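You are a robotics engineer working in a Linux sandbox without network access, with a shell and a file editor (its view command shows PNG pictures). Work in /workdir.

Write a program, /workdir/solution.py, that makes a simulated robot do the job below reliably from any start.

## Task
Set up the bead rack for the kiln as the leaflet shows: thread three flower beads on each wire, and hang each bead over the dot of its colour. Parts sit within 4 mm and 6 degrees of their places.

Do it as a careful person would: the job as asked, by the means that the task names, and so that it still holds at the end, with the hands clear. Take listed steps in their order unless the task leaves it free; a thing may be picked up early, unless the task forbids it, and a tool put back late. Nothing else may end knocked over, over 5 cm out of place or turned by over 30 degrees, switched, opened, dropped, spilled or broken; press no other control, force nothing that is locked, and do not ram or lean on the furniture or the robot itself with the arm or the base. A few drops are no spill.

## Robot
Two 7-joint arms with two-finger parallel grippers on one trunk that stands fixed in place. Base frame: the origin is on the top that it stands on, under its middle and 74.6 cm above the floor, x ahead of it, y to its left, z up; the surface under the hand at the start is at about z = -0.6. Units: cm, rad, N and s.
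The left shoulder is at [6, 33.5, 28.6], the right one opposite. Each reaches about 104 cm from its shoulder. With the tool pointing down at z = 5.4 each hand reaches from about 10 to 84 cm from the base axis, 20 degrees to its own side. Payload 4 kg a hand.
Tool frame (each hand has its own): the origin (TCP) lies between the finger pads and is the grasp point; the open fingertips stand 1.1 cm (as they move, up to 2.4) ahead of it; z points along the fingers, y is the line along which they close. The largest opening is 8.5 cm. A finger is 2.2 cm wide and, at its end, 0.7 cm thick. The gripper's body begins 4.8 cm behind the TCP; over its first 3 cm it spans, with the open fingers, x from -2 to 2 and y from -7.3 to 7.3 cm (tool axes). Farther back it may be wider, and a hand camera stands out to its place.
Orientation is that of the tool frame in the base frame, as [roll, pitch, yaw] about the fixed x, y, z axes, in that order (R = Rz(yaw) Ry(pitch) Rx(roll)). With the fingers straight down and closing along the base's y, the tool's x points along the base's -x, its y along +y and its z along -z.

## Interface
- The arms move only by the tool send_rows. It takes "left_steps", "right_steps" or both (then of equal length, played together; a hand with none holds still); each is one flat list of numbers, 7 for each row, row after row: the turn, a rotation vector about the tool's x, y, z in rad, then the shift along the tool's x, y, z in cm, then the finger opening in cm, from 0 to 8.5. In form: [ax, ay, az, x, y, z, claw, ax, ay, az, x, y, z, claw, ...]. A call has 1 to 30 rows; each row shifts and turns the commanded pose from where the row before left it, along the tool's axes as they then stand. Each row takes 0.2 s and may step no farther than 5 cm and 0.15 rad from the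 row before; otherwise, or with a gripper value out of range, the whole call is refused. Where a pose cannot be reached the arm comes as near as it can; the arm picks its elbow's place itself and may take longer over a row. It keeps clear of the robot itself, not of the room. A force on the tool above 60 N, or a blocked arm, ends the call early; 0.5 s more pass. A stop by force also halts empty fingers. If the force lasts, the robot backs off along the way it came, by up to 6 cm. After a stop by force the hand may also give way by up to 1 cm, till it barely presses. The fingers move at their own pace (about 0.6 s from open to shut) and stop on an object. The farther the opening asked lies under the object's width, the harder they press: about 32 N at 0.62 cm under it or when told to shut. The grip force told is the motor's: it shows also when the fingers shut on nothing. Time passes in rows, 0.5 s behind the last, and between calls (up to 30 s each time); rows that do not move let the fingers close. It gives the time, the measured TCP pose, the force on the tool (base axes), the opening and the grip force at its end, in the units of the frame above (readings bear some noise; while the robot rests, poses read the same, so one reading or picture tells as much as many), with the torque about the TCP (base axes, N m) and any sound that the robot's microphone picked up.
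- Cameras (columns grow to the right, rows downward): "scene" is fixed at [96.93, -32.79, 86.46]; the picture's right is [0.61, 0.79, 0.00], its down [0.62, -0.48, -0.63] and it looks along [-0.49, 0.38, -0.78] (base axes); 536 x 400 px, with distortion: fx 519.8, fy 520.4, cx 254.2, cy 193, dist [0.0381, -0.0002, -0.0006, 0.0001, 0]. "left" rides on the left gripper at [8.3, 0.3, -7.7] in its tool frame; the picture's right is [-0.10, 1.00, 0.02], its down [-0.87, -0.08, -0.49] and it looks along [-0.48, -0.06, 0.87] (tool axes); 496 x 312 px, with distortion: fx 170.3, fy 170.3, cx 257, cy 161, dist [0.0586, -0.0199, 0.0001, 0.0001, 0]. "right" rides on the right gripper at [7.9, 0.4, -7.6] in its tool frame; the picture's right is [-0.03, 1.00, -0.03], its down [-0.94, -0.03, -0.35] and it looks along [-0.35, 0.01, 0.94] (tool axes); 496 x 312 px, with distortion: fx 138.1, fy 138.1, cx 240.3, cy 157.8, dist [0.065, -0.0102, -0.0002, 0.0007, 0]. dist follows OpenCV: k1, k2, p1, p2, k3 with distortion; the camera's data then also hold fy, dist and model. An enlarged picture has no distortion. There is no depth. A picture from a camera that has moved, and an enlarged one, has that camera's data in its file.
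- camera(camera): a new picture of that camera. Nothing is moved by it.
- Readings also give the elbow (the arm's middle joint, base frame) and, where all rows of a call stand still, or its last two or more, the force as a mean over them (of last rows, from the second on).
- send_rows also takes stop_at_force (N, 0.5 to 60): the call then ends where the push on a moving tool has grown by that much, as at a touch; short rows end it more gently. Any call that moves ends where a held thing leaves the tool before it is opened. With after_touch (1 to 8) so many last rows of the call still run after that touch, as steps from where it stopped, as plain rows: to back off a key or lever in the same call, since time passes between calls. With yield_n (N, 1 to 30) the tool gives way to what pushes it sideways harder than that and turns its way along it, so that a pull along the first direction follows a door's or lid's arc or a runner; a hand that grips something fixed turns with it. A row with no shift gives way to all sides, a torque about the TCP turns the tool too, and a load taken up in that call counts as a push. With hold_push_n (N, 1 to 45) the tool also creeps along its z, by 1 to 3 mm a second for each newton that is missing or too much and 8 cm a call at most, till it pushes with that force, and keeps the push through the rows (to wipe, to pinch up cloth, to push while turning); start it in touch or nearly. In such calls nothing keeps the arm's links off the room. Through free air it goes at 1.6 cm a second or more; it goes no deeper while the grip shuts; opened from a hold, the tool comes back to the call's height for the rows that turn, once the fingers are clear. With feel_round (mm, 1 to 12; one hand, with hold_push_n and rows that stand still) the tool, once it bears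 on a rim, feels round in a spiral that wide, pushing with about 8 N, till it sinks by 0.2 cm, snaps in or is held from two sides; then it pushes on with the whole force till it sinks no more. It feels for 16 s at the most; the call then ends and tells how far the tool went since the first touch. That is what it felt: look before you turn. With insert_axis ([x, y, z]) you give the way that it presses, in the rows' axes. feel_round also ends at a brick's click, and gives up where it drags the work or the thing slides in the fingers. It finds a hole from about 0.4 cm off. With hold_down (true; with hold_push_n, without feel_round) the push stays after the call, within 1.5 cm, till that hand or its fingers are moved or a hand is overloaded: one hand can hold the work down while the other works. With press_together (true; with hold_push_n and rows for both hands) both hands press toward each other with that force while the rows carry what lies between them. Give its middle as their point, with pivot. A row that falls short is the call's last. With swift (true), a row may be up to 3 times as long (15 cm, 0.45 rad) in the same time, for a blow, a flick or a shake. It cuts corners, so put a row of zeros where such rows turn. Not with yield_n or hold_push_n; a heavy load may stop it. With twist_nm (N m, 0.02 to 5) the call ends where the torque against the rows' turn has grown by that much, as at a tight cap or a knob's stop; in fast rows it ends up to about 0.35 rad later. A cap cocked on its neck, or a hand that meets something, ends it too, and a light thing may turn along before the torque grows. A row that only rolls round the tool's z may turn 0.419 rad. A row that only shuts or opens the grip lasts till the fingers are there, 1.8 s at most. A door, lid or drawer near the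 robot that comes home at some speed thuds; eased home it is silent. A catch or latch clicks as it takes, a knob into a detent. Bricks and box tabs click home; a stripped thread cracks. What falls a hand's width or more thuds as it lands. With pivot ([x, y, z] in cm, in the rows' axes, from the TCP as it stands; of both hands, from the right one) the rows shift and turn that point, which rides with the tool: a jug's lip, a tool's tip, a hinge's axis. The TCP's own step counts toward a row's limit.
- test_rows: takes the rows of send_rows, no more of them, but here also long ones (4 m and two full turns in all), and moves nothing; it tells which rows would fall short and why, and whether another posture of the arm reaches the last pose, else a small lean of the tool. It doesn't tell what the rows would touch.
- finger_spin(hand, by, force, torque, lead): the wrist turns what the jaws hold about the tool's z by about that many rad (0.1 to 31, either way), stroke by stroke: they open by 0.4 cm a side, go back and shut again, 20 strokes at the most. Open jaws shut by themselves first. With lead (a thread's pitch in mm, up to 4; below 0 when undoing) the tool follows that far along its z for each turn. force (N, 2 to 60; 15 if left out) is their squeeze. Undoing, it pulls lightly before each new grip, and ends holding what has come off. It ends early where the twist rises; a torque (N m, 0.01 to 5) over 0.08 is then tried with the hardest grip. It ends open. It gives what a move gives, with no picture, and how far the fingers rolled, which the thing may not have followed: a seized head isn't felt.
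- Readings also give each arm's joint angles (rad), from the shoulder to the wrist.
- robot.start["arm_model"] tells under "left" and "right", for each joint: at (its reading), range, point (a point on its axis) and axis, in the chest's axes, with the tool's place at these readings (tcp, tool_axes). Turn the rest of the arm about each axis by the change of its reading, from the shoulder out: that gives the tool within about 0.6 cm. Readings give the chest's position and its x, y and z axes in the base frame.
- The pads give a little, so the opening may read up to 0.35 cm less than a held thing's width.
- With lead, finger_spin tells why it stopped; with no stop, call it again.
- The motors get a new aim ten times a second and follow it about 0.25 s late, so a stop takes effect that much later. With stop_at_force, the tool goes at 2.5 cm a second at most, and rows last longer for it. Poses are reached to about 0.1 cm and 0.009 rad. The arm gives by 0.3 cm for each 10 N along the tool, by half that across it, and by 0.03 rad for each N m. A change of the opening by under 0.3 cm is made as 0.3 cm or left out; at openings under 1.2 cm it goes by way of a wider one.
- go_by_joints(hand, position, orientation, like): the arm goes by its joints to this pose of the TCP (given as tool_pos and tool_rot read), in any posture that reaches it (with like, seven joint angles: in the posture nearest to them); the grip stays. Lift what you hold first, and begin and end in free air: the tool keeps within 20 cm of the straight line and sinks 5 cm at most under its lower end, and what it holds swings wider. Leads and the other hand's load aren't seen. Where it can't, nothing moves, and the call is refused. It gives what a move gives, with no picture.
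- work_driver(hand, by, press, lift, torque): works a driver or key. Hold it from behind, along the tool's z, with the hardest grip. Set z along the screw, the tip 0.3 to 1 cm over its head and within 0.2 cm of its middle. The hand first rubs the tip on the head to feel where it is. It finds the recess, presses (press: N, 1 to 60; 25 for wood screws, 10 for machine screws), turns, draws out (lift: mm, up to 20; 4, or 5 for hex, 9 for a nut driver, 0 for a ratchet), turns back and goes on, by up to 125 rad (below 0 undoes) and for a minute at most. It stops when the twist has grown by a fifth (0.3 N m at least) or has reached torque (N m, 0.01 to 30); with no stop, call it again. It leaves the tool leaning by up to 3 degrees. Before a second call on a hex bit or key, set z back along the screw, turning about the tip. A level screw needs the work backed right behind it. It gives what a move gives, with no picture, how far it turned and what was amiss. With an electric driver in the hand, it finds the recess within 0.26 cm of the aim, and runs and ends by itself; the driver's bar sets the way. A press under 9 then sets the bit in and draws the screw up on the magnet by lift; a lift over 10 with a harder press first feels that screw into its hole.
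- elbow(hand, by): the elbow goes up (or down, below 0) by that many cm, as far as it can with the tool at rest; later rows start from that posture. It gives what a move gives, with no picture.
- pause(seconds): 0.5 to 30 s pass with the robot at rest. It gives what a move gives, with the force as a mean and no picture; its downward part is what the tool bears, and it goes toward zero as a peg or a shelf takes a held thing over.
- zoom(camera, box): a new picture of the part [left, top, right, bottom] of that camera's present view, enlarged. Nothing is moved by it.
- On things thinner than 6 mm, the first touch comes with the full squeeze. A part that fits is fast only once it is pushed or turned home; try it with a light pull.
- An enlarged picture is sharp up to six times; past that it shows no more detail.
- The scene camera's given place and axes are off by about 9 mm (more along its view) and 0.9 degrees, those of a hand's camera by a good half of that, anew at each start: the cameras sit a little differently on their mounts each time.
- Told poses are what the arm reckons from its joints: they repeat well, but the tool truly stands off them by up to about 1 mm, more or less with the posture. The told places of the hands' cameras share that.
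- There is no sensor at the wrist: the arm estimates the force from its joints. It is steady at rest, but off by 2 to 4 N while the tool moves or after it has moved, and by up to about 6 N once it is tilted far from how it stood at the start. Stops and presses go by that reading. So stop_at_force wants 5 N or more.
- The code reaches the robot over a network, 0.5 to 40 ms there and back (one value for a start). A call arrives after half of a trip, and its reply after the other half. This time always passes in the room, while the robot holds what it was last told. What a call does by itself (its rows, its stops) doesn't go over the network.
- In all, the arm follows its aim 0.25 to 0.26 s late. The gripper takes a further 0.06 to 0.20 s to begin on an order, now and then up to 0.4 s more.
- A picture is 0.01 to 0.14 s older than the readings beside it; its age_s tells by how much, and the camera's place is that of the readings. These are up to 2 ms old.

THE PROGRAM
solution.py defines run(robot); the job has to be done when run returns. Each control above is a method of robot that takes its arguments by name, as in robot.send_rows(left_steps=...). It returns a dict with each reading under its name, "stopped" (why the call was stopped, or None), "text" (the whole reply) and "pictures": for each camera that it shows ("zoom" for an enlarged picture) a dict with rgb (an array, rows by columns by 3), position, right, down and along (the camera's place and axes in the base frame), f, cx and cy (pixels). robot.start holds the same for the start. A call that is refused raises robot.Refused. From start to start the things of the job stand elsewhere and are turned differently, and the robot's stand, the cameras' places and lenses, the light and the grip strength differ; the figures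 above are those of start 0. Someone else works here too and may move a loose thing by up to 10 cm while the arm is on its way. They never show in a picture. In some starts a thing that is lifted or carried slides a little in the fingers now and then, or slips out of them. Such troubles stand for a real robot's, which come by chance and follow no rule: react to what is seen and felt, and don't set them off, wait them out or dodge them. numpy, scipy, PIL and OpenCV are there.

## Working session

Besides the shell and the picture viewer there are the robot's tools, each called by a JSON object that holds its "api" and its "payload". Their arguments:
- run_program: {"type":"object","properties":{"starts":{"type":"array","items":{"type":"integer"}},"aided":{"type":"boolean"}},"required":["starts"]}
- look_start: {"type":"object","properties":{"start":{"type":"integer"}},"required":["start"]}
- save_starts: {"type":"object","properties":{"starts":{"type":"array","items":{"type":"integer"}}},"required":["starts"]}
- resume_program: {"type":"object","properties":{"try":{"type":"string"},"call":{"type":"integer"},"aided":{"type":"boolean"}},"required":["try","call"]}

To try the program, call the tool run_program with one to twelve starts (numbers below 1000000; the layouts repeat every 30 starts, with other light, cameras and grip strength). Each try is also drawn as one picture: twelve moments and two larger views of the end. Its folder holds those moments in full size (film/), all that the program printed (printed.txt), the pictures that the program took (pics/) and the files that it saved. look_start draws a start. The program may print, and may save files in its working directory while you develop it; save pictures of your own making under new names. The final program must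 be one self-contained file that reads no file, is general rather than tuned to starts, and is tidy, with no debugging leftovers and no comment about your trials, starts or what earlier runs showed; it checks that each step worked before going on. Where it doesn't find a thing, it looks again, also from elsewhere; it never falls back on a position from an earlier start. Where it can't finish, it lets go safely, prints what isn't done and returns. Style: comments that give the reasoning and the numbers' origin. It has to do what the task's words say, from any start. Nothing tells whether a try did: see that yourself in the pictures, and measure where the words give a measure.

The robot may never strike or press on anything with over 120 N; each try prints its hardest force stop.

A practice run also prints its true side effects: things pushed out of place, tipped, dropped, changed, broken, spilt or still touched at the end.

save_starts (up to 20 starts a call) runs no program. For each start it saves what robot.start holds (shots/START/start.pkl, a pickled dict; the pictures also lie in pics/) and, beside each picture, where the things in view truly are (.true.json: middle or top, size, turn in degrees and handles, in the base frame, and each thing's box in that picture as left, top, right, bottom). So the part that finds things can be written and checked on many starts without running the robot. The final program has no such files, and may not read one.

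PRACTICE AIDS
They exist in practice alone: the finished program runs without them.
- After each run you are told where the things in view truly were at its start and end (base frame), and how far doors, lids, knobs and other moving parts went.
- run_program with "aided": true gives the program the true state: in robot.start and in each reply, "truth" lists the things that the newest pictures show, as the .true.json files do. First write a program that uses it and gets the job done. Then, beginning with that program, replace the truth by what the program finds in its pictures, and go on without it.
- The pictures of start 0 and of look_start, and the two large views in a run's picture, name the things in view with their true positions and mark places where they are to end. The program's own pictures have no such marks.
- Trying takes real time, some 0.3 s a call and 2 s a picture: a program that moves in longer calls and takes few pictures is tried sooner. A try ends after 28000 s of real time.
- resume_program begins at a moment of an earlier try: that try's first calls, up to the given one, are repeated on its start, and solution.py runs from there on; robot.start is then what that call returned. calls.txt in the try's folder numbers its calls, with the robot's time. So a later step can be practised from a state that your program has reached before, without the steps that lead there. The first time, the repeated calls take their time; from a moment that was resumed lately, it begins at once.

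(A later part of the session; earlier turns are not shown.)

```bash
cd /workdir && ls && wc -l src/* && cat src/50_job.py
```

```text
dev
pics
runs
shots
solution.py
src
start0
  212 src/10_base.py
  230 src/15_hand.py
  152 src/20_foot.py
  388 src/30_things.py
  322 src/40_bench.py
  645 src/50_job.py
 1949 total
HOVER = 3.5             # above a grip, the fingertips clear the part and the camera sees it
WIRE_GRIP = 3.3         # from the wire's middle: three beads beside the fingers then balance it
WIRE_SLOPE = np.pi / 3  # beads slide down this surely, and the other hand still comes from above
BEAD_WIDE = 2.83        # 2.9 over the petals' tips, 2.76 over their flanks
BEAD_SPARE = 0.9        # of opening: four times what a bead's measured place errs by on each side
IN_PLACE = 0.17         # leaves over half of the 4 mm allowed to the error of measuring


class Job(Bench):
    """The left hand holds a wire aslant, and the right hand threads the beads on it. The wire is
    then laid in its notches, where the beads are slid over their dots."""

    def __init__(self, robot):
        super().__init__(robot)
        self.mishaps = (Setback, robot.Refused)
        self.trouble = None     # where a part was last missed

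    # --- Taking and letting go

    def take(self, hand, part, options, width, spare):
        """Grips a part by the best of these poses, after a last look at it from close by.
        The fingers come with this much to spare or, where there is no room for that, with less."""
        def approach(opening):
            hand.asked = opening
            return self.go(hand, options, HOVER, hand_boxes(opening, width), [part])

        try:
            pos, axes = approach(width + spare)
        except NoWay:
            pos, axes = approach(width + 0.6)
        picture = hand.look(part.at(part.landmark), min(part.reach, 7) + 1.2)
        seen, riders = part.fitted([picture], self.palette, *part.play()), self.riders(part)
        self.trouble = part.centre
        self.forget(part, *riders)
        if seen.match < part.sure_close:
            raise Setback(f"a {part.name} is not where it was")
        spin = seen.axes @ part.axes.T
        pos, axes = seen.centre + spin @ (pos - part.centre), spin @ axes
        hand.settle(pos + (HOVER - 1) * overhead(axes), axes)
        # A bare wire is so low that the fingertips have to feel for the board.
        extra = 0.4 * (pos[2] - fingertip(width) < self.floor(pos) + 0.15 and axes[2, 2] < -0.999)
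        if hand.feel(pos - hand.pos - extra * UP, 0.5) > 0.3 + extra:
            raise Setback(f"the fingers met something beside a {part.name}")
        if abs(hand.grip(0) - width) > 0.15 + 0.1 * width:
            raise Setback(f"the fingers did not close on a {part.name}")
        hand.hold([seen, *sorted(riders, key=lambda bead: bead.centre @ axes[:, 0])])
        hand.load_width = hand.opening
        # The jaws have centred it and turned it square to them. Its axis is taken to point to
        # the camera's side, or for a bead upward.
        own = hand.load[0]
        axis = unit(own.axis * [1, 0, 1]) * np.sign(own.axis @ [1, 0, -1])
        hand.load[0] = own.posed(own.centre * [1, 0, 1], frame(axis, np.cross([0, 1, 0], axis)))

    def remeasure(self, hand, pictures, slide, pivot):
        """Finds the held part anew: between the pads it can slide two ways and pivot. The
        pictures tell those apart poorly, so the simplest account that fits about as well is taken."""
        part, *riders = hand.held()
        shifts = hand.axes.T[::2]
        fits = [part.fitted(pictures, self.palette, *freedom) for freedom in (
            [0.1 * shifts], [slide * shifts], [slide * shifts, pivot * hand.axes[:, 1]])]
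        part = next(fit for fit in fits if fit.match > max(each.match for each in fits) - 0.07)
        if part.match > part.sure_close:
            hand.hold([part, *riders])
        return part.match > part.sure_close

    def release(self, hand, opening):
        """Opens the fingers and draws them clear. Gives the part as it was let go."""
        parts, hand.load = hand.held(), []
        self.parts += parts
        self.trouble = hand.pos
        hand.grip(opening)
        hand.move_by(HOVER * UP)
        return parts[0]

    def strain(self, hand, pos, axes):
        """What a pose costs: turning the wrist, and putting the camera out over the board's
        edge, where jars stand about."""
        _, heading, outward = hand.posture(pos, axes)
        camera = self.board.local(pos + axes @ hand.mount[0])[:2]
        overhang = max(0, *(np.abs(camera - BOARD_MIDDLE) - BOARD_HALF))
        return 0.4 * abs(heading - outward) + 0.2 * overhang

    def lengthwise_grips(self, hand, part, places, depths, width=0.0):
        """Poses with the pads along a part, at one of these places (counted towards the camera's
        side) and the fingertips one of these depths past its landmark. The first of each is best."""
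        options = []
        for way, lean in product((part, part.reversed()), (0, 0.15, -0.15, 0.3, -0.3, 0.45, -0.45)):
            axes = way.axes * [1, -1, -1] @ turn([0, lean, 0])
            awkward = 5 * abs(lean) + self.strain(hand, part.centre, axes)
            for place, depth in product(places, depths):
                tips = way.at(place * way.AXIS + way.landmark) + depth * axes[:, 2]
                cost = awkward + 2 * abs(place - places[0]) + 5 * (1 - depth / depths[0])
                options.append((cost, tips - fingertip(width) * axes[:, 2], axes))
        return options

    def free_places(self, hand):
        """Poses that hold the load level just above a free spot of the board, best a handy one."""
        part = hand.load[0]
        lean = np.arctan2(part.axis[2], part.axis[0])
        if isinstance(part, Bead):
            # Leaning farther would bring the cameras down to the board. A bead tips back on its
            # face from up to 65 degrees, so it does the rest by itself.
            lean = np.clip(wrap(lean + np.pi / 2 - 0.3, np.pi) + 0.3, -0.5, 0.75)
        body = np.vstack([block((-1.1, 1.1), 0, fingertip(hand.opening)),
                          *(each.body() for each in hand.load)])
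        things, options = KDTree(self.obstacles(hand)[:, :2]), []
        for spot in self.board.place(block((-32, 37), (-5, 13), 0, step=3)):
            cost = 0.15 * np.linalg.norm(spot - self.board.at(-15, 10)) + 20 * (not self.handy(spot))
            for heading in np.arange(12) * np.pi / 6 if self.floor(spot) < spot[2] + 0.1 else ():
                axes = downward(self.board.angle + heading, lean)
                pos = np.r_[(spot - axes @ part.centre)[:2], spot[2] + 0.25 - (body @ axes[2]).min()]
                room = things.query(pos[:2] + body[::3] @ axes[:2].T)[0].min()
                if room > 1:        # with 3.2 cm all round it can be gripped again from any side
                    options.append((cost + 4 * max(3.2 - room, 0) + self.strain(hand, pos, axes),
                                    pos, axes))
        return options

    def set_down(self, hand):
        pos, _ = self.go(hand, self.free_places(hand), 1.5, hand_boxes(hand.opening + 1.2, 0))
        hand.feel(pos - hand.pos)
        part = self.release(hand, hand.opening + 1.2)
        if not self.inspect(part, hand):
            raise Setback(f"a {part.name} did not stay where it was laid")

    def drag(self, part):
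        """Draws a lying part that is too hemmed in for a grip 4 cm into the open, by shut fingers
        pressed on its top. The pads hold better than the board does."""
        hand = self.free_hand(part.centre)
        body, things = part.body(), KDTree(self.obstacles(hand, [part])[:, :2])

        def ease(way):
            gaps = [things.query((body + share * way)[:, :2])[0].min() for share in np.arange(1, 9) / 8]
            return np.prod(np.minimum(gaps, 3))

        way = max(4 * np.roll(circle(16), 2, axis=1), key=ease)
        top, options = np.r_[part.centre[:2], body[:, 2].max()], []
        for heading, lean in product(self.rack.angle + np.arange(12) * np.pi / 6, (0, 0.3, -0.3)):
            axes = downward(heading, lean)
            options.append((10 * abs(lean) + self.strain(hand, top, axes),
                            top - fingertip(0) * axes[:, 2], axes))
        hand.asked = 0
        self.go(hand, options, 1.0, ignoring=[part])
        self.trouble = part.centre
        self.forget(part)
        hand.feel(part.centre - top - UP)
        hand.send(hand.rows(hand.path([(hand.pos + way, hand.axes)], 0.08)), hold_push_n=TOUCH_N)
        hand.move_by(HOVER * UP)
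        raise Setback(f"a {part.name} had to be drawn into the open")

    # --- Plates

    def seat_of(self, side):
        middle = self.rack.at(side * SLOT_U, 0, FOOT_TOP + PLATE_HIGH / 2)
        return Plate("wood", self.rack.scale, middle, frame(self.rack.v))

    def seated(self, plate, side):
        seat = self.seat_of(side)
        return (np.all(np.abs((plate.centre - seat.centre) @ seat.axes) < [0.5, 0.4, 0.25])
                and np.all(np.abs(plate.axis @ seat.axes[:, 1:]) < 0.04))

    def seat_plate(self, side):
        if any(self.seated(plate, side) for plate in self.all(Plate)):
            return
        hand = next((hand for hand in (self.left, self.right) if hand.load), None)
        hand = hand or self.take_plate(side)
        if isinstance(hand.load[0], FallenPlate):
            hand = self.hand_over(hand)
        self.lower_plate(hand, side)
        plate = self.inspect(self.release(hand, 2.5), hand)
        if not plate or not self.seated(plate, side):
            raise Setback("a plate does not stand in its slot")

    def take_plate(self, side):
        """Picks up the nearest plate that can be had, and gives the hand that has it."""
        self.search(spot_plates, {"wood": 2}, self.trouble)
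        plates = sorted((plate for plate in self.all(Plate) if not self.seated(plate, -side)),
                        key=lambda plate: np.linalg.norm(plate.centre - self.rack.origin))
        for plate in plates:
            for hand in self.hands_for(plate.centre):
                with suppress(NoWay):
                    if isinstance(plate, FallenPlate):
                        self.take_by_edges(hand, plate)
                    else:
                        self.take_by_faces(hand, plate, (0, 2.5, -2.5))
                    return hand
        for plate in self.all(FallenPlate):
            self.drag(plate)
        self.forget(*plates)
        raise Setback("no plate is to be had")

    def take_by_faces(self, hand, plate, places):
        # At best the pads reach as far again past the notches' bottoms as those are deep.
        grips = self.lengthwise_grips(hand, plate, places, (2 * NOTCH_DEEP, 1.6, 0.55))
        self.take(hand, plate, grips, PLATE_THICK * plate.scale, 1.5)

    def take_by_edges(self, hand, plate):
        """Grips a fallen plate between two notches, if it can with those to the other hand's side."""
        width = PLATE_HIGH * plate.scale
        grips = [(cost + 2 * (hand.side * axes[:, 0] @ plate.axis > 0), pos, axes)
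                 for place in (2.5, -2.5) for cost, pos, axes in
                 self.lengthwise_grips(hand, plate, [place], (1.1, 0.6), width)]
        self.take(hand, plate, grips, width, 1.2)
        if hand.axes[:, 0] @ plate.axis < 0:
            hand.load = [hand.load[0].reversed()]

    def hand_over(self, giver):
        """A plate can go in its slot only when held by its faces. So it is shown to the other hand
        notches first, each hand leaning 45 degrees to its own side. Gives that other hand."""
        taker, options = self.other(giver), []
        for u, askew in product((-14, -7, 0, 7, 14), np.arange(-5, 6) * 0.2):
            toward = level(taker.side * np.pi / 2 + askew)
            pose = giver.pose_for(self.board.at(u, 12, 12), frame(np.cross(toward, UP), UP - toward))
            options.append((3 * abs(askew) + 0.3 * abs(pose[0][1]), *pose))
        self.go(giver, options, pace=0.6)
        plate = giver.held()[0]
        plate = Plate(plate.stuff, plate.scale, plate.centre, frame(plate.axis, plate.axes[:, 1]))
        self.take_by_faces(taker, plate, (-3.2, 3.2))
        giver.load = []
        giver.grip(giver.opening + 1.2)
        giver.move_by(-7 * giver.axes[:, 2])
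        return taker

    def lower_plate(self, hand, side):
        def pose(way):
            return hand.pose_for(self.seat_of(side).centre, frame(way * self.rack.v))

        above = RIM_TOP - FOOT_TOP + 0.5
        _, axes = self.go(hand, [(self.strain(hand, *pose(way)), *pose(way)) for way in (1, -1)],
                          above + 1.5)
        self.check_foot(hand)
        self.remeasure(hand, [hand.look(hand.held()[0].at(Plate.landmark), 12)], 1.5, 0.25)
        pos, axes = pose(np.sign(axes[:, 0] @ self.rack.v))
        hand.settle(pos + above * UP, axes)
        hand.feel(-(above + 0.6) * UP, 0.15)
        # The rim would stop it 1 cm short. Below that the slot narrows, and a plate that is
        # a degree askew wedges there, so it is pushed on with a slight twisting to and fro.
        if 0.15 < hand.pos[2] - pos[2] < 0.8:
            twists = 0.025 * np.sin(np.linspace(0, 4 * np.pi, 17))
            places = np.linspace(hand.pos, pos - 0.3 * UP, len(twists))
            hand.send(hand.rows([(place, turn(twist * UP) @ axes)
                                 for place, twist in zip(places, twists)]), stop_at_force=20)

    # --- Beads

    def loose(self, colour=None):
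        return [bead for bead in self.all(Bead, colour)
                if not any(wire.carries(bead) for wire in self.all(Wire))]

    def bead_grips(self, hand, bead):
        """Poses that grip a bead across its petals, so that the hole stays free. Upright and deep
        is best."""
        if any(wire.covers(bead) for wire in self.all(Wire)):
            return []
        headings, rolls = self.rack.angle + np.arange(24) * np.pi / 12, [0]
        if not bead.flat:
            rolls = [0, 0.15, -0.15]
            headings = bearing(bead.axis) + np.add.outer([0, np.pi], rolls).ravel()
        options = []
        for heading, roll, lean in product(headings, rolls, (0, 0.15, -0.15, 0.3, -0.3, 0.5, -0.5, 0.7)):
            axes = downward(heading, lean) @ turn([roll, 0, 0])
            cost = (6 * (abs(lean) + abs(roll)) + 5 * abs(axes[:, 1] @ bead.axis)
                    + self.strain(hand, bead.centre, axes))
            for depth in (0.5, 0.25, 0):
                pos = bead.centre - axes[:, 2] * (fingertip(BEAD_WIDE) - depth * bead.scale)
                options.append((cost + 4 * (0.5 - depth), pos, axes))
        return options

    def take_bead(self, hand, bead):
        self.take(hand, bead, self.bead_grips(hand, bead), BEAD_WIDE * bead.scale, BEAD_SPARE)

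    def best_grip(self, hand, bead):
        boxes = hand_boxes(BEAD_WIDE * bead.scale + BEAD_SPARE, BEAD_WIDE * bead.scale)
        return next(self.ranked(hand, self.bead_grips(hand, bead), boxes,
                                self.obstacles(hand, [bead]), GRIP_ROOM), None)
< truncated lines 291-372 >
... as threading needs it:
        square, well between the pads, behind its middle and behind beads in the right order."""
        wire, beads = load[0], sorted(load[1:], key=lambda bead: bead.centre[0])
        depth = fingertip(0) - wire.centre[2] + wire.centre[0] * wire.axis[2] / wire.axis[0]
        return (abs(wire.axis[2]) < 0.2 and depth > 0.25 and wire.centre[0] > WIRE_GRIP - 1.1
                and all(bead.centre[0] > 0 for bead in beads)
                and [bead.stuff for bead in beads] == self.order(row)[:len(beads)])

    def take_wire(self, wire, row):
        """Grips a wire, if possible fit for threading."""
        load = [wire, *self.riders(wire)]
        places = [-WIRE_GRIP, *np.linspace(-5.7, 5.7, 20)]      # all lie between the plates
        grips = [(cost + 15 * (not self.threadable([each.seen_from(*pose) for each in load], row)), *pose)
                 for cost, *pose in self.lengthwise_grips(self.left, wire, places, (0.6, 0.35, 0.08))]
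        self.take(self.left, wire, grips, 2 * WIRE_RADIUS * wire.scale, 1.15)
        if len(load) > 1 and self.threadable(self.left.load, row):
            self.offer_wire()       # this gathers the beads at the fingers
        elif len(load) > 1:
            self.shed_beads(1)
            self.shed_beads(-1)

    def shed_beads(self, end):
        """Lets the beads on one side of the left hand's fingers slide off the wire, gently: that
        end is dipped to the board, where they stop, and then drawn out of them."""
        left = self.left
        wire, *beads = left.load
        staying = [bead for bead in beads if end * bead.centre[0] < 0]
        if staying == beads:
            return

        def dipped(pos, axes, slope=0.8):
            point, tilted = wire.at([end * wire.reach, 0, 0]), axes @ turn([0, -end * slope, 0])
            return np.r_[(pos + axes @ point)[:2], self.board.origin[2] + 1.1] - tilted @ point, tilted

        boxes, points = hand_boxes(left.opening, 0), self.obstacles(left)
        pos, axes = self.go(left, [(cost, *pose) for cost, *pose in self.free_places(left)
                                   if left.reaches(*dipped(*pose))
                                   and self.clearance(boxes, *dipped(*pose), points) > 1])
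        left.follow([dipped(pos, axes, slope) for slope in np.linspace(0.2, 0.8, 13)], 0.3)
        self.trouble = left.held()[0].at([end * wire.reach, 0, 0])
        left.load = [wire, *staying]
        left.move_by(3 * UP - 8 * end * axes @ wire.axis, 0.1)

    def offer_wire(self):
        """Holds the wire up for threading, unless it already is."""
        wire = self.left.held()[0]
        if wire.axis[2] < np.sin(WIRE_SLOPE - 0.2):
            options = []
            for heading in np.arange(-2.0, -0.7, 0.15):
                axis = np.cos(WIRE_SLOPE) * level(heading) + np.sin(WIRE_SLOPE) * UP
                middle = self.station() - axis * wire.reach * wire.scale
                askew = abs(heading - bearing(-self.board.u))
                options.append((askew, *self.left.pose_for(middle, frame(axis))))
            self.go(self.left, options, pace=0.6)

    def thread(self):
        """Puts the right hand's bead over the tip of the left hand's wire, and lets it slide down."""
        left, right = self.left, self.right
        wire, *riders = left.held()
        tip, gripped = Tip(wire.stuff, wire.scale, wire.centre, wire.axes), right.load[0]

        def before_tip(gap):
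            middle = tip.at([tip.reach + BEAD_THICK / 2 + gap, 0, 0])
            return right.pose_for(middle, frame(tip.axis, np.cross(tip.axis, UP)))

        # The camera cannot tell a bead that slid sideways in the fingers from one that slid
        # forward, which is harmless. So half of what it sees is believed, then all, then none.
        for trust in (0.5, 1, 0):
            self.go(right, [(0, *before_tip(3.2))])
            picture = right.look(tip.at([tip.reach + 1.5, 0, 0]), 5)
            tip = tip.fitted([picture], self.palette, tip.axes.T[::2] * [[3], [1]],
                             [0.2 * left.axes[:, 1]])
            bead = gripped.posed(right.pos + right.axes @ gripped.centre, right.axes @ gripped.axes)
            seen = bead.fitted([picture], self.palette, right.axes.T[:2] * [[1.2], [0.3]])
            slid = (seen.centre - bead.centre) @ right.axes[:, 0]
            if not tip.found or seen.match < seen.sure_close or abs(slid) > 0.8:
                raise Setback("the bead or the wire has shifted in the fingers")
            right.load = [gripped.posed(gripped.centre + [trust * slid, 0, 0])]
            right.settle(*before_tip(0.9))
            # It goes 3.5 cm past the tip, which keeps the tip 2 cm short of the palm.
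            if right.feel(-5.7 * tip.axis, 0.4) < 2.5 and not left.has_lost_load():
                break
            right.follow([before_tip(3.2)])
        else:
            raise Setback("the bead does not go over the wire's tip")
        if np.linalg.norm(tip.at([10, 0, 0]) - wire.at([10, 0, 0])) > 0.6:      # twice the error
            left.hold([wire.posed(tip.centre, tip.axes), *riders])
        right.load = []
        right.grip(right.opening + 1.2)
        right.move_by(8 * tip.axis)
        self.expect_bead(gripped.stuff)

    def expect_bead(self, colour):
        """Checks that a new bead has come down the offered wire. It should rest on the fingers,
        1.1 cm from the grip, or on the bead before it."""
        left = self.left
        wire, *riders = left.held()
        first = (1.1 - left.load[0].centre[0] / left.load[0].axis[0]) / wire.scale + BEAD_THICK / 2
        beads = [Bead(stuff, wire.scale, wire.at([first + index * BEAD_THICK, 0, 0]), wire.axes)
                 for index, stuff in enumerate([*(bead.stuff for bead in riders), colour])]
        seen = beads[-1].fitted([left.look(beads[-1].centre, 3.5)], self.palette,
                                wire.axes.T * [[1.5], [0.5], [0.5]], [0.3 * wire.axes[:, 1]])
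        if not seen.found:
            self.trouble = wire.at([wire.reach, 0, 0])
            raise Setback("the bead is not on the wire")
        left.hold([wire, *beads])

    def hang_wire(self, row):
        """Lays the left hand's wire in a row's notches."""
        left = self.left

        def pose():
            goal = self.notches(row)
            return left.pose_for(goal.centre + 0.1 * UP, goal.axes)

        self.go(left, [(0, *pose())], HOVER, pace=0.6)
        self.check_foot(left)
        pos, axes = pose()
        left.settle(pos + (NOTCH_DEEP + 0.3) * UP, axes)
        left.feel(pos - left.pos)
        self.release(left, 1.4)

    def string_row(self, row):
        """Threads a wire and hangs it. Each round does what is next as things then stand."""
        left = self.left
        for _ in range(24):
            if self.strung(row):
                return
            if left.load and not self.threadable(left.load, row):
                self.hang_wire(row)     # on the rack it can be gripped properly
            wire = None if left.load else self.next_wire(row)
            done = [bead.stuff for bead in self.riders(wire) + left.load[1:]]
            wanted = [colour for colour in self.order(row) if colour not in done]
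            if not all(map(self.loose, wanted)):
                if left.load:
                    self.hang_wire(row)     # to search with both hands
                raise Setback("a bead is missing")
            choice = [min(((self.effort(bead), np.linalg.norm(bead.centre - self.rack.origin), bead)
                           for bead in self.loose(colour)), key=lambda rated: rated[:2])
                      for colour in wanted]
            awkward = [bead for effort, _, bead in choice if effort]
            if awkward:
                self.make_handy(awkward[0], row)
            elif wire:
                self.take_wire(wire, row)
            elif wanted:
                self.offer_wire()
                self.take_bead(self.right, choice[0][2])
                self.thread()
            else:
                self.hang_wire(row)
        raise Setback("the beads keep getting out of hand")

    # --- Spacing the beads on the rack

    def measure_row(self, row):
        """The hung wire and its beads from right to left, as a new picture shows them."""
        goal, pictures = self.notches(row), []
        self.trouble = goal.centre
        for _ in range(3):
            pictures.append(self.look(self.left, goal.outline(), 11.5, pictures, self.parts))
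            wire = goal.fitted(pictures[-1:], self.palette, goal.axes.T[:2] * [[3], [0.5]], [0.04 * UP])
            beads = sorted(wire.beads_on(pictures[-1:], self.palette), key=goal.along, reverse=True)
            self.forget(self.wire_in(row), *self.riders(self.wire_in(row)))
            if wire.found:
                self.note(wire, *beads)
            if self.strung(row):
                return wire, beads
        raise Setback("a wire does not hang with its three beads")

    def slide(self, place, way, width, lift):
        """Grips what is at a place on the rack, and moves it along its wire. Lifted just clear
        of what it rests on, it drags nothing along."""
        hand = self.left
        hand.asked = width + 0.65       # any wider, and a finger would brush the next row's beads
        grips = self.lengthwise_grips(hand, self.notches(0).posed(place), [0], [0.55])
        pos, axes = self.go(hand, grips, 2.5, ignoring=self.parts)
        hand.settle(pos + 2.5 * UP, axes)
        if hand.feel(pos - hand.pos, 0.5) < 0.3 and abs(hand.grip(width - 0.6) - width) < 0.3:
            hand.move_by(lift * UP)
            hand.feel(way, 0.5)
            hand.move_by(-lift * UP / 2)
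        hand.grip(width + 0.65)
        hand.move_by(HOVER * UP)

    def space_row(self, row):
        """Slides beads, and the wire if it has shifted, until a picture shows all in place."""
        scale, u = self.rack.scale, self.rack.u
        thick, wall = BEAD_THICK * scale, (SLOT_U - PLATE_THICK / 2) * scale
        for _ in range(16):
            wire, beads = self.measure_row(row)
            drift, *places = [(part.centre - self.rack.origin) @ u for part in (wire, *beads)]
            drift *= abs(drift) > IN_PLACE
            # Beads go by the wire's middle, as they will ride along when the wire is put right.
            errors = drift + DOT_PITCH[0] * scale * np.array([-1, 0, 1]) - places
            faces = np.r_[-wall - thick / 2, places, wall + thick / 2]
            gaps = np.diff(faces) - thick
            # No step is so long that it could drag the wire's end (2 cm beyond) off a plate.
            steps = np.clip(errors, np.maximum(-2 - drift, -gaps[:3]), np.minimum(2 - drift, gaps[1:]))
            index = np.abs(steps).argmax()
            if abs(drift) > 0.9 or drift and abs(steps[index]) <= IN_PLACE:
                widest = faces[gaps.argmax():][:2].mean()
                self.slide(wire.centre + (widest - drift) * u, -drift * u, 2 * WIRE_RADIUS, 0.2)
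            elif abs(steps[index]) > IN_PLACE:
                # The fingers are wider than a bead, so they stand off from a close neighbour.
                aside = 0.85 * (int(gaps[index] < 1) - int(gaps[index + 1] < 1))
                place = beads[index].centre + aside * u
                place += (wire.centre - place) @ self.rack.v / 2 * self.rack.v
                self.slide(place, steps[index] * u, BEAD_WIDE * scale, BEAD_SAG)
            elif np.abs(errors).max() <= IN_PLACE:
                return
        raise Setback("the beads do not come to rest over their dots")

    # --- The whole job

    def survey(self):
        self.calibrate()
        self.trouble = self.board.at(-20, -4)       # the plates are set out right of the foot

    def find_wires(self):
        """Measures the wires in the three grooves of their rest, from the same two pictures."""
        guesses = [Wire("steel", self.board.scale,
                        self.board.at(*REST_MIDDLE + [0, groove * REST_PITCH], WIRE_RESTING),
                        frame(-self.board.u)) for groove in (-1, 0, 1)]
        pictures = []
        for _ in range(2):
            outline = np.vstack([wire.outline() for wire in guesses])
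            pictures.append(self.look(self.left, outline, 11.5, pictures))
        for guess in guesses:
            wire = guess.fitted(pictures, self.palette, guess.axes.T[:2] * [[2.8], [0.6]], [0.04 * UP])
            if wire.found:
                self.note(wire)

    def make_row(self, row):
        if not self.all(Wire) and not self.left.load:
            self.find_wires()
        if not self.strung(row):
            self.search(spot_wires, {"steel": 3}, self.trouble)
            self.search(spot_beads, dict.fromkeys(COLOURS, 3), self.trouble)
            self.string_row(row)
        self.space_row(row)

    def recover(self):
        """After a setback: writes off what was dropped, draws empty hands clear, and lays down
        a bead. A plate or wire stays in the hand, and its step goes on from there."""
        lost = []
        for hand in (self.right, self.left):
            if hand.has_lost_load():
                self.trouble, lost, hand.load = hand.pos, hand.load, []
        for hand in (self.right, self.left):
            if not hand.load and hand.pos[2] < 28:
                if hand.asked < hand.opening - 0.2:
                    hand.grip(hand.opening + 1)
                hand.move_by(-HOVER * hand.axes[:, 2])
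            elif hand.load and isinstance(hand.load[0], Bead):
                self.set_down(hand)
        if lost and isinstance(lost[0], Bead) and self.left.load:
            self.expect_bead(lost[0].stuff)     # it may have been over the tip already

    def persist(self, step, *arguments):
        """Does a step, taking it up again after setbacks. Tells whether it got done."""
        for _ in range(10):
            try:
                step(*arguments)
                return True
            except self.mishaps as setback:
                print(f"Setback: {setback}.")
                with suppress(*self.mishaps):
                    self.recover()
        return False

    def withdraw(self):
        for hand in (self.right, self.left):
            if hand.load:
                self.set_down(hand)
            self.park(hand)


def run(robot):
    job = Job(robot)
    rows = list(enumerate(("near", "middle", "far")))
    steps = [("finding the rack", job.survey),
             ("the left plate", job.seat_plate, 1), ("the right plate", job.seat_plate, -1),
             *((f"the {name} wire", job.make_row, row) for row, name in rows),
             *((f"the last check of the {name} wire", job.make_row, row) for row, name in rows[:2])]
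    while steps and job.persist(*steps[0][1:]):
        steps.pop(0)
    if job.rack and not job.persist(job.withdraw):
        steps.append(("clearing the hands",))
    print("Not done: " + ", ".join(step[0] for step in steps) if steps else "The rack is set up.")
```

```bash
cd /workdir && ls runs | tail -5; python3 dev/show.py 7 | head -120
```

```text
019_start22
019_start23
019_start27
019_start3
019_start7
019_start7 rack (array([40.98, -0.55,  0.34]), np.float64(0.766), np.float64(0.975))
1 0.0 r survey>calibrate>find_foot>look
3 5.5 l survey>calibrate>park>follow n24 [43.96 40.02 31.02] o8.51 F[-0. -1. -2.]
5 7.8 r survey>calibrate>park>follow
6 14.3 r survey>calibrate>park>follow n30 [ 49.91 -33.57  24.4 ] o8.51 F[-1. -0. -1.]
7 17.2 r survey>calibrate>park>follow n12 [ 49.94 -33.49  24.4 ] o8.51 F[ 0.  0. -0.]
8 18.4 r survey>calibrate>park>follow
9 24.0 r survey>calibrate>park>follow n25 [ 43.92 -40.11  31.01] o8.51 F[-1.  1. -0.]
10 24.0 r survey>calibrate>sight_dots>look
12 27.8 l survey>calibrate>go>follow n16 [41.53 -0.27 19.91] o8.51 F[-0.  0. -1.]
13 27.8 l survey>calibrate>sight_dots>look
15 29.5 l survey>calibrate>go>follow n5 [49.28 -0.1  13.53] o8.51 F[-0. -0.  0.]
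16 29.5 l survey>calibrate>sight_dots>look
18 32.4 l survey>calibrate>go>follow n11 [32.67 -5.48 13.54] o8.51 F[ 0. -1. -1.]
19 32.4 l survey>calibrate>sight_dots>look
21 34.4 l survey>calibrate>go>follow n7 [45.28  7.41 13.52] o8.51 F[-1.  0.  1.]
22 34.4 l survey>calibrate>sight_dots>look
24 37.5 l survey>calibrate>go>follow n12 [40.74 -8.36 13.56] o8.51 F[-0.  0. -1.]
25 37.5 l survey>calibrate>sight_dots>look
27 38.9 l survey>calibrate>go>follow n4 [37.6  -0.81  9.14] o8.51 F[ 0.  1. -1.]
28 38.9 l survey>calibrate>sight_dots>look
29 40.1 l survey>calibrate>feel_foot>follow n3 [41.18 -1.17  6.15] o0.00 F[-0. -1. -0.]
30 43.9 l survey>calibrate>feel_foot>feel n30 [41.16 -1.23  4.27] o0.00 F[0. 0. 0.] STOP stopped in row 16 (left hand):
31 45.1 l survey>calibrate>feel_foot>move_by>follow n3 [41.15 -1.2  14.33] o8.51 F[-0.  0. -2.]
33 49.1 l survey>calibrate>go>park>follow n16 [44.05 40.15 30.86] o8.51 F[-0. -0. -2.]
34 52.0 l survey>calibrate>go>park>straighten n0 [44.03 39.98 31.  ] o8.51 F[-0.  0. -2.]
36 55.8 r survey>calibrate>go>follow n16 [41.34 -1.46 20.36] o8.51 F[-0.  0.  0.]
37 55.8 r survey>calibrate>sight_dots>look
39 57.5 r survey>calibrate>go>follow n5 [48.97 -1.71 13.82] o8.51 F[-1. -1. -0.]
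40 57.5 r survey>calibrate>sight_dots>look
42 60.3 r survey>calibrate>go>follow n11 [32.62  3.98 13.84] o8.51 F[-0. -0. -0.]
43 60.3 r survey>calibrate>sight_dots>look
45 62.2 r survey>calibrate>go>follow n6 [44.93 -9.19 13.81] o8.51 F[0. 0. 1.]
46 62.2 r survey>calibrate>sight_dots>look
48 65.1 r survey>calibrate>go>follow n11 [40.58  6.71 13.84] o8.51 F[ 1. -0. -0.]
49 65.1 r survey>calibrate>sight_dots>look
51 66.5 r survey>calibrate>go>follow n4 [37.33 -0.79  9.35] o8.51 F[ 1. -1. -0.]
52 66.5 r survey>calibrate>sight_dots>look
53 68.2 r survey>calibrate>feel_foot>follow n3 [41.01 -0.5   6.47] o0.00 F[ 0. -0.  0.]
54 72.3 r survey>calibrate>feel_foot>feel n30 [41.05 -0.47  4.28] o0.00 F[-1. -0.  1.] STOP stopped in row 18 (right hand)
55 73.6 r survey>calibrate>feel_foot>move_by>follow n3 [41.03 -0.52 14.33] o8.51 F[-0.  1. -2.]
56 73.6 r seat_plate>take_plate>search>sweeps>look
57 73.6 r seat_plate>take_plate>search>sweeps>look
58 73.6 r seat_plate>take_plate>search>sweeps>look
59 73.6 r seat_plate>take_plate>search>sweeps>look
      fit Plate wood [47.   23.13  3.56] -> [47.04 23.05  3.56] ax [0.8  0.59 0.  ] m0.41 [56, 57, 58, 59]
      fit Plate wood [50.06  7.87  3.56] -> [49.73  8.04  3.56] ax [-0.7   0.71  0.  ] m0.49 [56, 57, 58, 59]
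      fit Plate wood [ 22.54 -15.64   3.56] -> [ 22.   -15.63   3.56] ax [-1.    0.06  0.  ] m0.73 [56, 57, 58, 59]
      fit Plate wood [51.88  5.97  3.56] -> [51.57  6.15  3.56] ax [-0.7   0.72  0.  ] m0.50 [56, 57, 58, 59]
      fit Plate wood [44.93 21.67  3.56] -> [45.57 21.97  3.56] ax [0.8  0.59 0.  ] m0.33 [56, 57, 58, 59]
      fit Plate wood [25.22 -9.94  3.56] -> [24.78 -9.81  3.56] ax [ 1.   -0.07  0.  ] m0.74 [56, 57, 58, 59]
      fit Plate wood [49.06 24.59  3.56] -> [48.46 24.21  3.56] ax [-0.8  -0.59  0.  ] m0.36 [56, 57, 58, 59]
      fit Plate wood [69.04 29.06  3.56] -> [68.73 29.43  3.56] ax [-0.7   0.71  0.  ] m0.30 [56, 57, 58, 59]
      fit Plate wood [42.96 20.12  3.56] -> [43.91 20.71  3.56] ax [0.81 0.59 0.  ] m0.32 [56, 57, 58, 59]
      fit Plate wood [54.8  15.55  3.56] -> [54.73 15.59  3.56] ax [-0.7   0.71  0.  ] m0.51 [56, 57, 58, 59]
61 80.2 r seat_plate>take_plate>search>inspect>look>go>park>follow n12 [ 43.92 -40.09  30.87] o8.51 F[ 0. -0. -0.]
63 84.4 l seat_plate>take_plate>search>inspect>look>go>follow n17 [22.86 -3.62 13.87] o8.51 F[ 0. -0. -1.]
64 84.4 l seat_plate>take_plate>search>inspect>look>look
66 85.9 l seat_plate>take_plate>search>inspect>look>go>follow n4 [27.71  0.6  13.86] o8.51 F[ 1.  0. -2.]
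67 85.9 l seat_plate>take_plate>search>inspect>look>look
      fit Plate wood [24.78 -9.81  3.56] -> [24.91 -9.88  3.53] ax [ 1.   -0.08 -0.  ] m1.00 [64, 67]
69 87.6 l seat_plate>take_plate>search>inspect>look>go>follow n5 [19.3  -6.79 13.8 ] o8.51 F[ 1. -1. -1.]
70 87.6 l seat_plate>take_plate>search>inspect>look>look
72 89.0 l seat_plate>take_plate>search>inspect>look>go>follow n4 [ 20.88 -12.21  13.85] o8.51 F[-1. -2. -2.]
73 89.0 l seat_plate>take_plate>search>inspect>look>look
      fit Plate wood [ 22.   -15.63   3.56] -> [ 22.18 -15.74   3.48] ax [-1.    0.06  0.  ] m0.99 [70, 73]
75 92.7 l seat_plate>take_plate>take_by_faces>take>approach>go>follow n11 [24.86 -9.77 10.14] o2.88 F[ 1.  1. -2.]
76 92.7 l seat_plate>take_plate>take_by_faces>take>look
      fit Plate wood [24.91 -9.88  3.53] -> [24.86 -9.91  3.53] ax [ 1.   -0.08 -0.  ] m0.97 [76]
77 93.5 l seat_plate>take_plate>take_by_faces>take>settle>follow n1 [24.85 -9.94  9.31] o2.88 F[-1.  0.  0.]
78 95.3 l seat_plate>take_plate>take_by_faces>take>feel n6 [24.87 -9.97  6.67] o2.88 F[-1. -0. -1.]
79 96.4 l seat_plate>take_plate>take_by_faces>take>grip n1 [24.84 -9.98  6.75] o1.36 F[-1. -0. -1.]
81 99.2 l seat_plate>lower_plate>go>follow n11 [46.66  4.85 11.2 ] o1.36 F[-1.  1. -4.]
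82 99.2 l seat_plate>lower_plate>check_foot>look
83 99.2 l seat_plate>lower_plate>look
      fit Plate wood [46.66  4.83  7.98] -> [46.64  4.85  7.99] ax [ 0.69 -0.72 -0.  ] m0.84 [83]
      fit Plate wood [46.66  4.83  7.98] -> [46.71  4.78  8.29] ax [ 0.69 -0.72 -0.  ] m0.86 [83]
      fit Plate wood [46.66  4.83  7.98] -> [46.47  5.03  7.9 ] ax [ 0.69 -0.72 -0.06] m0.87 [83]
84 100.1 l seat_plate>lower_plate>settle>follow n1 [46.53  4.87  9.85] o1.36 F[-0. -0. -4.]
85 103.5 l seat_plate>lower_plate>feel n14 [46.63  4.88  8.31] o1.36 F[-0.  0. -4.] STOP stopped in row 14 (left hand):
86 104.4 l seat_plate>release>grip n1 [46.63  4.88  8.31] o2.53 F[-0. -0. -1.]
87 105.1 l seat_plate>release>move_by>follow n1 [46.58  4.8  11.9 ] o2.53 F[-1. -0. -3.]
89 106.9 l seat_plate>inspect>look>go>follow n6 [44.83 10.7  20.26] o2.53 F[ 0. -1. -0.]
90 106.9 l seat_plate>inspect>look>look
92 108.3 l seat_plate>inspect>look>go>follow n4 [52.27 12.43 20.31] o2.53 F[-1.  0. -1.]
93 108.3 l seat_plate>inspect>look>look
      fit Plate wood [46.63  4.88  5.1 ] -> [46.64  4.85  5.11] ax [ 0.69 -0.72  0.  ] m0.99 [90, 93]
95 111.6 l seat_plate>take_plate>take_by_faces>take>approach>go>follow n12 [ 22.12 -15.84  10.19] o2.85 F[ 0.  1. -2.]
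96 111.6 l seat_plate>take_plate>take_by_faces>take>look
      fit Plate wood [ 22.18 -15.74   3.48] -> [ 22.17 -15.74   3.48] ax [-1.    0.07  0.  ] m0.93 [96]
97 112.4 l seat_plate>take_plate>take_by_faces>take>settle>follow n1 [ 22.25 -15.73   9.1 ] o2.85 F[-0. -2. -2.]
98 114.0 l seat_plate>take_plate>take_by_faces>take>feel n5 [ 22.21 -15.73   6.66] o2.85 F[ 0.  0. -2.]
99 114.9 l seat_plate>take_plate>take_by_faces>take>grip n1 [ 22.2  -15.73   6.67] o1.36 F[-0. -0.  2.]
101 117.7 l seat_plate>lower_plate>go>follow n11 [35.32 -5.92 11.39] o1.36 F[-1.  0. -3.]
102 117.7 l seat_plate>lower_plate>check_foot>look
103 117.7 l seat_plate>lower_plate>look
      fit Plate wood [35.29 -5.91  8.2 ] -> [35.29 -5.9   8.2 ] ax [ 0.7  -0.72 -0.  ] m0.86 [103]
      fit Plate wood [35.29 -5.91  8.2 ] -> [35.29 -5.9   8.2 ] ax [ 0.7  -0.72 -0.  ] m0.86 [103]
      fit Plate wood [35.29 -5.91  8.2 ] -> [35.39 -6.01  8.29] ax [ 0.7  -0.72  0.02] m0.86 [103]
104 118.6 l seat_plate>lower_plate>settle>follow n1 [35.4  -5.96  9.67] o1.36 F[-1. -0. -3.]
105 119.3 l seat_plate>lower_plate>settle>follow n1 [35.35 -5.97  9.85] o1.36 F[-0.  0. -4.]
106 122.7 l seat_plate>lower_plate>feel n14 [35.41 -5.99  8.26] o1.36 F[-0.  1. -3.] STOP stopped in row 14 (left hand):
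107 123.6 l seat_plate>release>grip n1 [35.4  -6.02  8.25] o2.53 F[-1.  1. -1.]
108 124.4 l seat_plate>release>move_by>follow n1 [35.31 -6.01 11.8 ] o2.53 F[-1. -1. -2.]
110 126.2 l seat_plate>inspect>look>go>follow n6 [29.57 -4.68 20.23] o2.53 F[-0. -2. -1.]
111 126.2 l seat_plate>inspect>look>look
113 127.6 l seat_plate>inspect>look>go>follow n4 [31.7   2.65 20.25] o2.53 F[-1. -0. -1.]
114 127.6 l seat_plate>inspect>look>look
      fit Plate wood [35.38 -5.95  5.07] -> [35.39 -6.01  5.09] ax [ 0.7  -0.72 -0.  ] m0.99 [111, 114]
116 130.2 l find_wires>look>go>follow n9 [52.76 24.72 13.82] o2.53 F[-1.  0. -2.]
117 130.2 l find_wires>look>look
119 131.9 l find_wires>look>go>follow n5 [55.48 21.67 13.87] o2.53 F[-1.  1. -2.]
120 131.9 l find_wires>look>look
      fit Wire steel [54.56 23.33  2.05] -> [54.52 23.32  2.05] ax [-0.72 -0.69  0.  ] m0.95 [117, 120]
      fit Wire steel [57.26 20.52  2.05] -> [57.24 20.51  2.05] ax [-0.72 -0.69  0.  ] m0.96 [117, 120]
      fit Wire steel [59.97 17.71  2.05] -> [59.94 17.7   2.05] ax [-0.72 -0.69  0.  ] m0.96 [117, 120]
121 131.9 r search>sweeps>look
122 131.9 r search>sweeps>look
123 131.9 r search>sweeps>look
124 131.9 r search>sweeps>lookTraceback (most recent call last):
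  File "/workdir/dev/show.py", line 21, in <module>
    if e['call']!='test_rows': print(line(e))
                               ~~~~~^^^^^^^^^
BrokenPipeError: [Errno 32] Broken pipe
```

```bash
cd /workdir && sed -n 286,375p src/50_job.py
```

```text
                and 28 < np.linalg.norm((place - self.right.shoulder)[:2]) < 69.5)

    def effort(self, bead):
        """0 for a bead that can be threaded from where it lies, 1 if it has to be laid ready
        first, 2 if it cannot be gripped as things stand."""
        grip = self.best_grip(self.right, bead)
        if grip and bead.flat and self.handy(bead.centre) and grip[1][2, 2] < -np.cos(0.2):
            return 0
        return 1 if grip or self.best_grip(self.left, bead) else 2

    def make_handy(self, bead, row):
        """Lays a bead ready for threading, or else clears the way to it."""
        if self.left.load and not (self.handy(bead.centre) and self.best_grip(self.right, bead)):
            self.hang_wire(row)
        for hand in self.hands_for(bead.centre):
            try:
                self.take_bead(hand, bead)
            except NoWay:
                continue
            self.set_down(hand)
            return
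        wires = [wire for wire in self.all(Wire) if wire.hinders(bead) and self.row_of(wire) is None]
        free = [later for later in range(row, 3) if not self.wire_in(later)]
        if self.left.load or not wires or not free:
            self.drag(bead)
        self.take_wire(max(wires, key=lambda wire: wire.hinders(bead)), row)
        self.hang_wire(free[0])

    # --- Wires

    def riders(self, part):
        return list(filter(part.carries, self.all(Bead))) if isinstance(part, Wire) else []

    def order(self, row):
        """A row's colours as they are threaded: the first bead ends up at the left."""
        return self.palette.pattern[row][::-1]

    def notches(self, row):
        """A wire as it should hang. Its axis points right, to the end that beads go on by."""
        middle = self.rack.at(0, (row - 1) * DOT_PITCH[1], WIRE_HUNG)
        return Wire("steel", self.rack.scale, middle, frame(-self.rack.u))

    def row_of(self, wire):
        """The row in whose notches a wire hangs, if any."""
        for row in range(3):
            goal = self.notches(row)
            if (np.all(np.abs((wire.centre - goal.centre) @ goal.axes) < [3.5, 0.6, 0.8])
                    and abs(wire.axis @ goal.axis) > np.cos(0.1)):
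                return row
        return None

    def wire_in(self, row):
        return next((wire for wire in self.all(Wire) if self.row_of(wire) == row), None)

    def strung(self, row):
        beads = sorted(self.riders(self.wire_in(row)), key=self.notches(row).along)
        return [bead.stuff for bead in beads] == self.order(row)

    def next_wire(self, row):
        """The wire that was begun for this row, else the one that is most in the way of beads."""
        done = [self.wire_in(other) for other in range(3) if self.strung(other)]
        wires = [wire for wire in self.all(Wire) if wire not in done]
        if not wires:
            raise Setback("a wire is nowhere to be seen")
        blocked = [bead for bead in self.loose()
                   if any(wire.hinders(bead) for wire in wires) and self.effort(bead) == 2]
        return max(wires, key=lambda wire: (self.row_of(wire) == row, len(self.riders(wire)),
                                            sum(map(wire.hinders, blocked)), wire.centre @ self.board.v))

    def threadable(self, load, row):
        """Whether a wire and its beads, given in tool axes, are held as threading needs it:
        square, well between the pads, behind its middle and behind beads in the right order."""
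        wire, beads = load[0], sorted(load[1:], key=lambda bead: bead.centre[0])
        depth = fingertip(0) - wire.centre[2] + wire.centre[0] * wire.axis[2] / wire.axis[0]
        return (abs(wire.axis[2]) < 0.2 and depth > 0.25 and wire.centre[0] > WIRE_GRIP - 1.1
                and all(bead.centre[0] > 0 for bead in beads)
                and [bead.stuff for bead in beads] == self.order(row)[:len(beads)])

    def take_wire(self, wire, row):
        """Grips a wire, if possible fit for threading."""
        load = [wire, *self.riders(wire)]
        places = [-WIRE_GRIP, *np.linspace(-5.7, 5.7, 20)]      # all lie between the plates
        grips = [(cost + 15 * (not self.threadable([each.seen_from(*pose) for each in load], row)), *pose)
                 for cost, *pose in self.lengthwise_grips(self.left, wire, places, (0.6, 0.35, 0.08))]
        self.take(self.left, wire, grips, 2 * WIRE_RADIUS * wire.scale, 1.15)
        if len(load) > 1 and self.threadable(self.left.load, row):
            self.offer_wire()       # this gathers the beads at the fingers
        elif len(load) > 1:
            self.shed_beads(1)
            self.shed_beads(-1)
```

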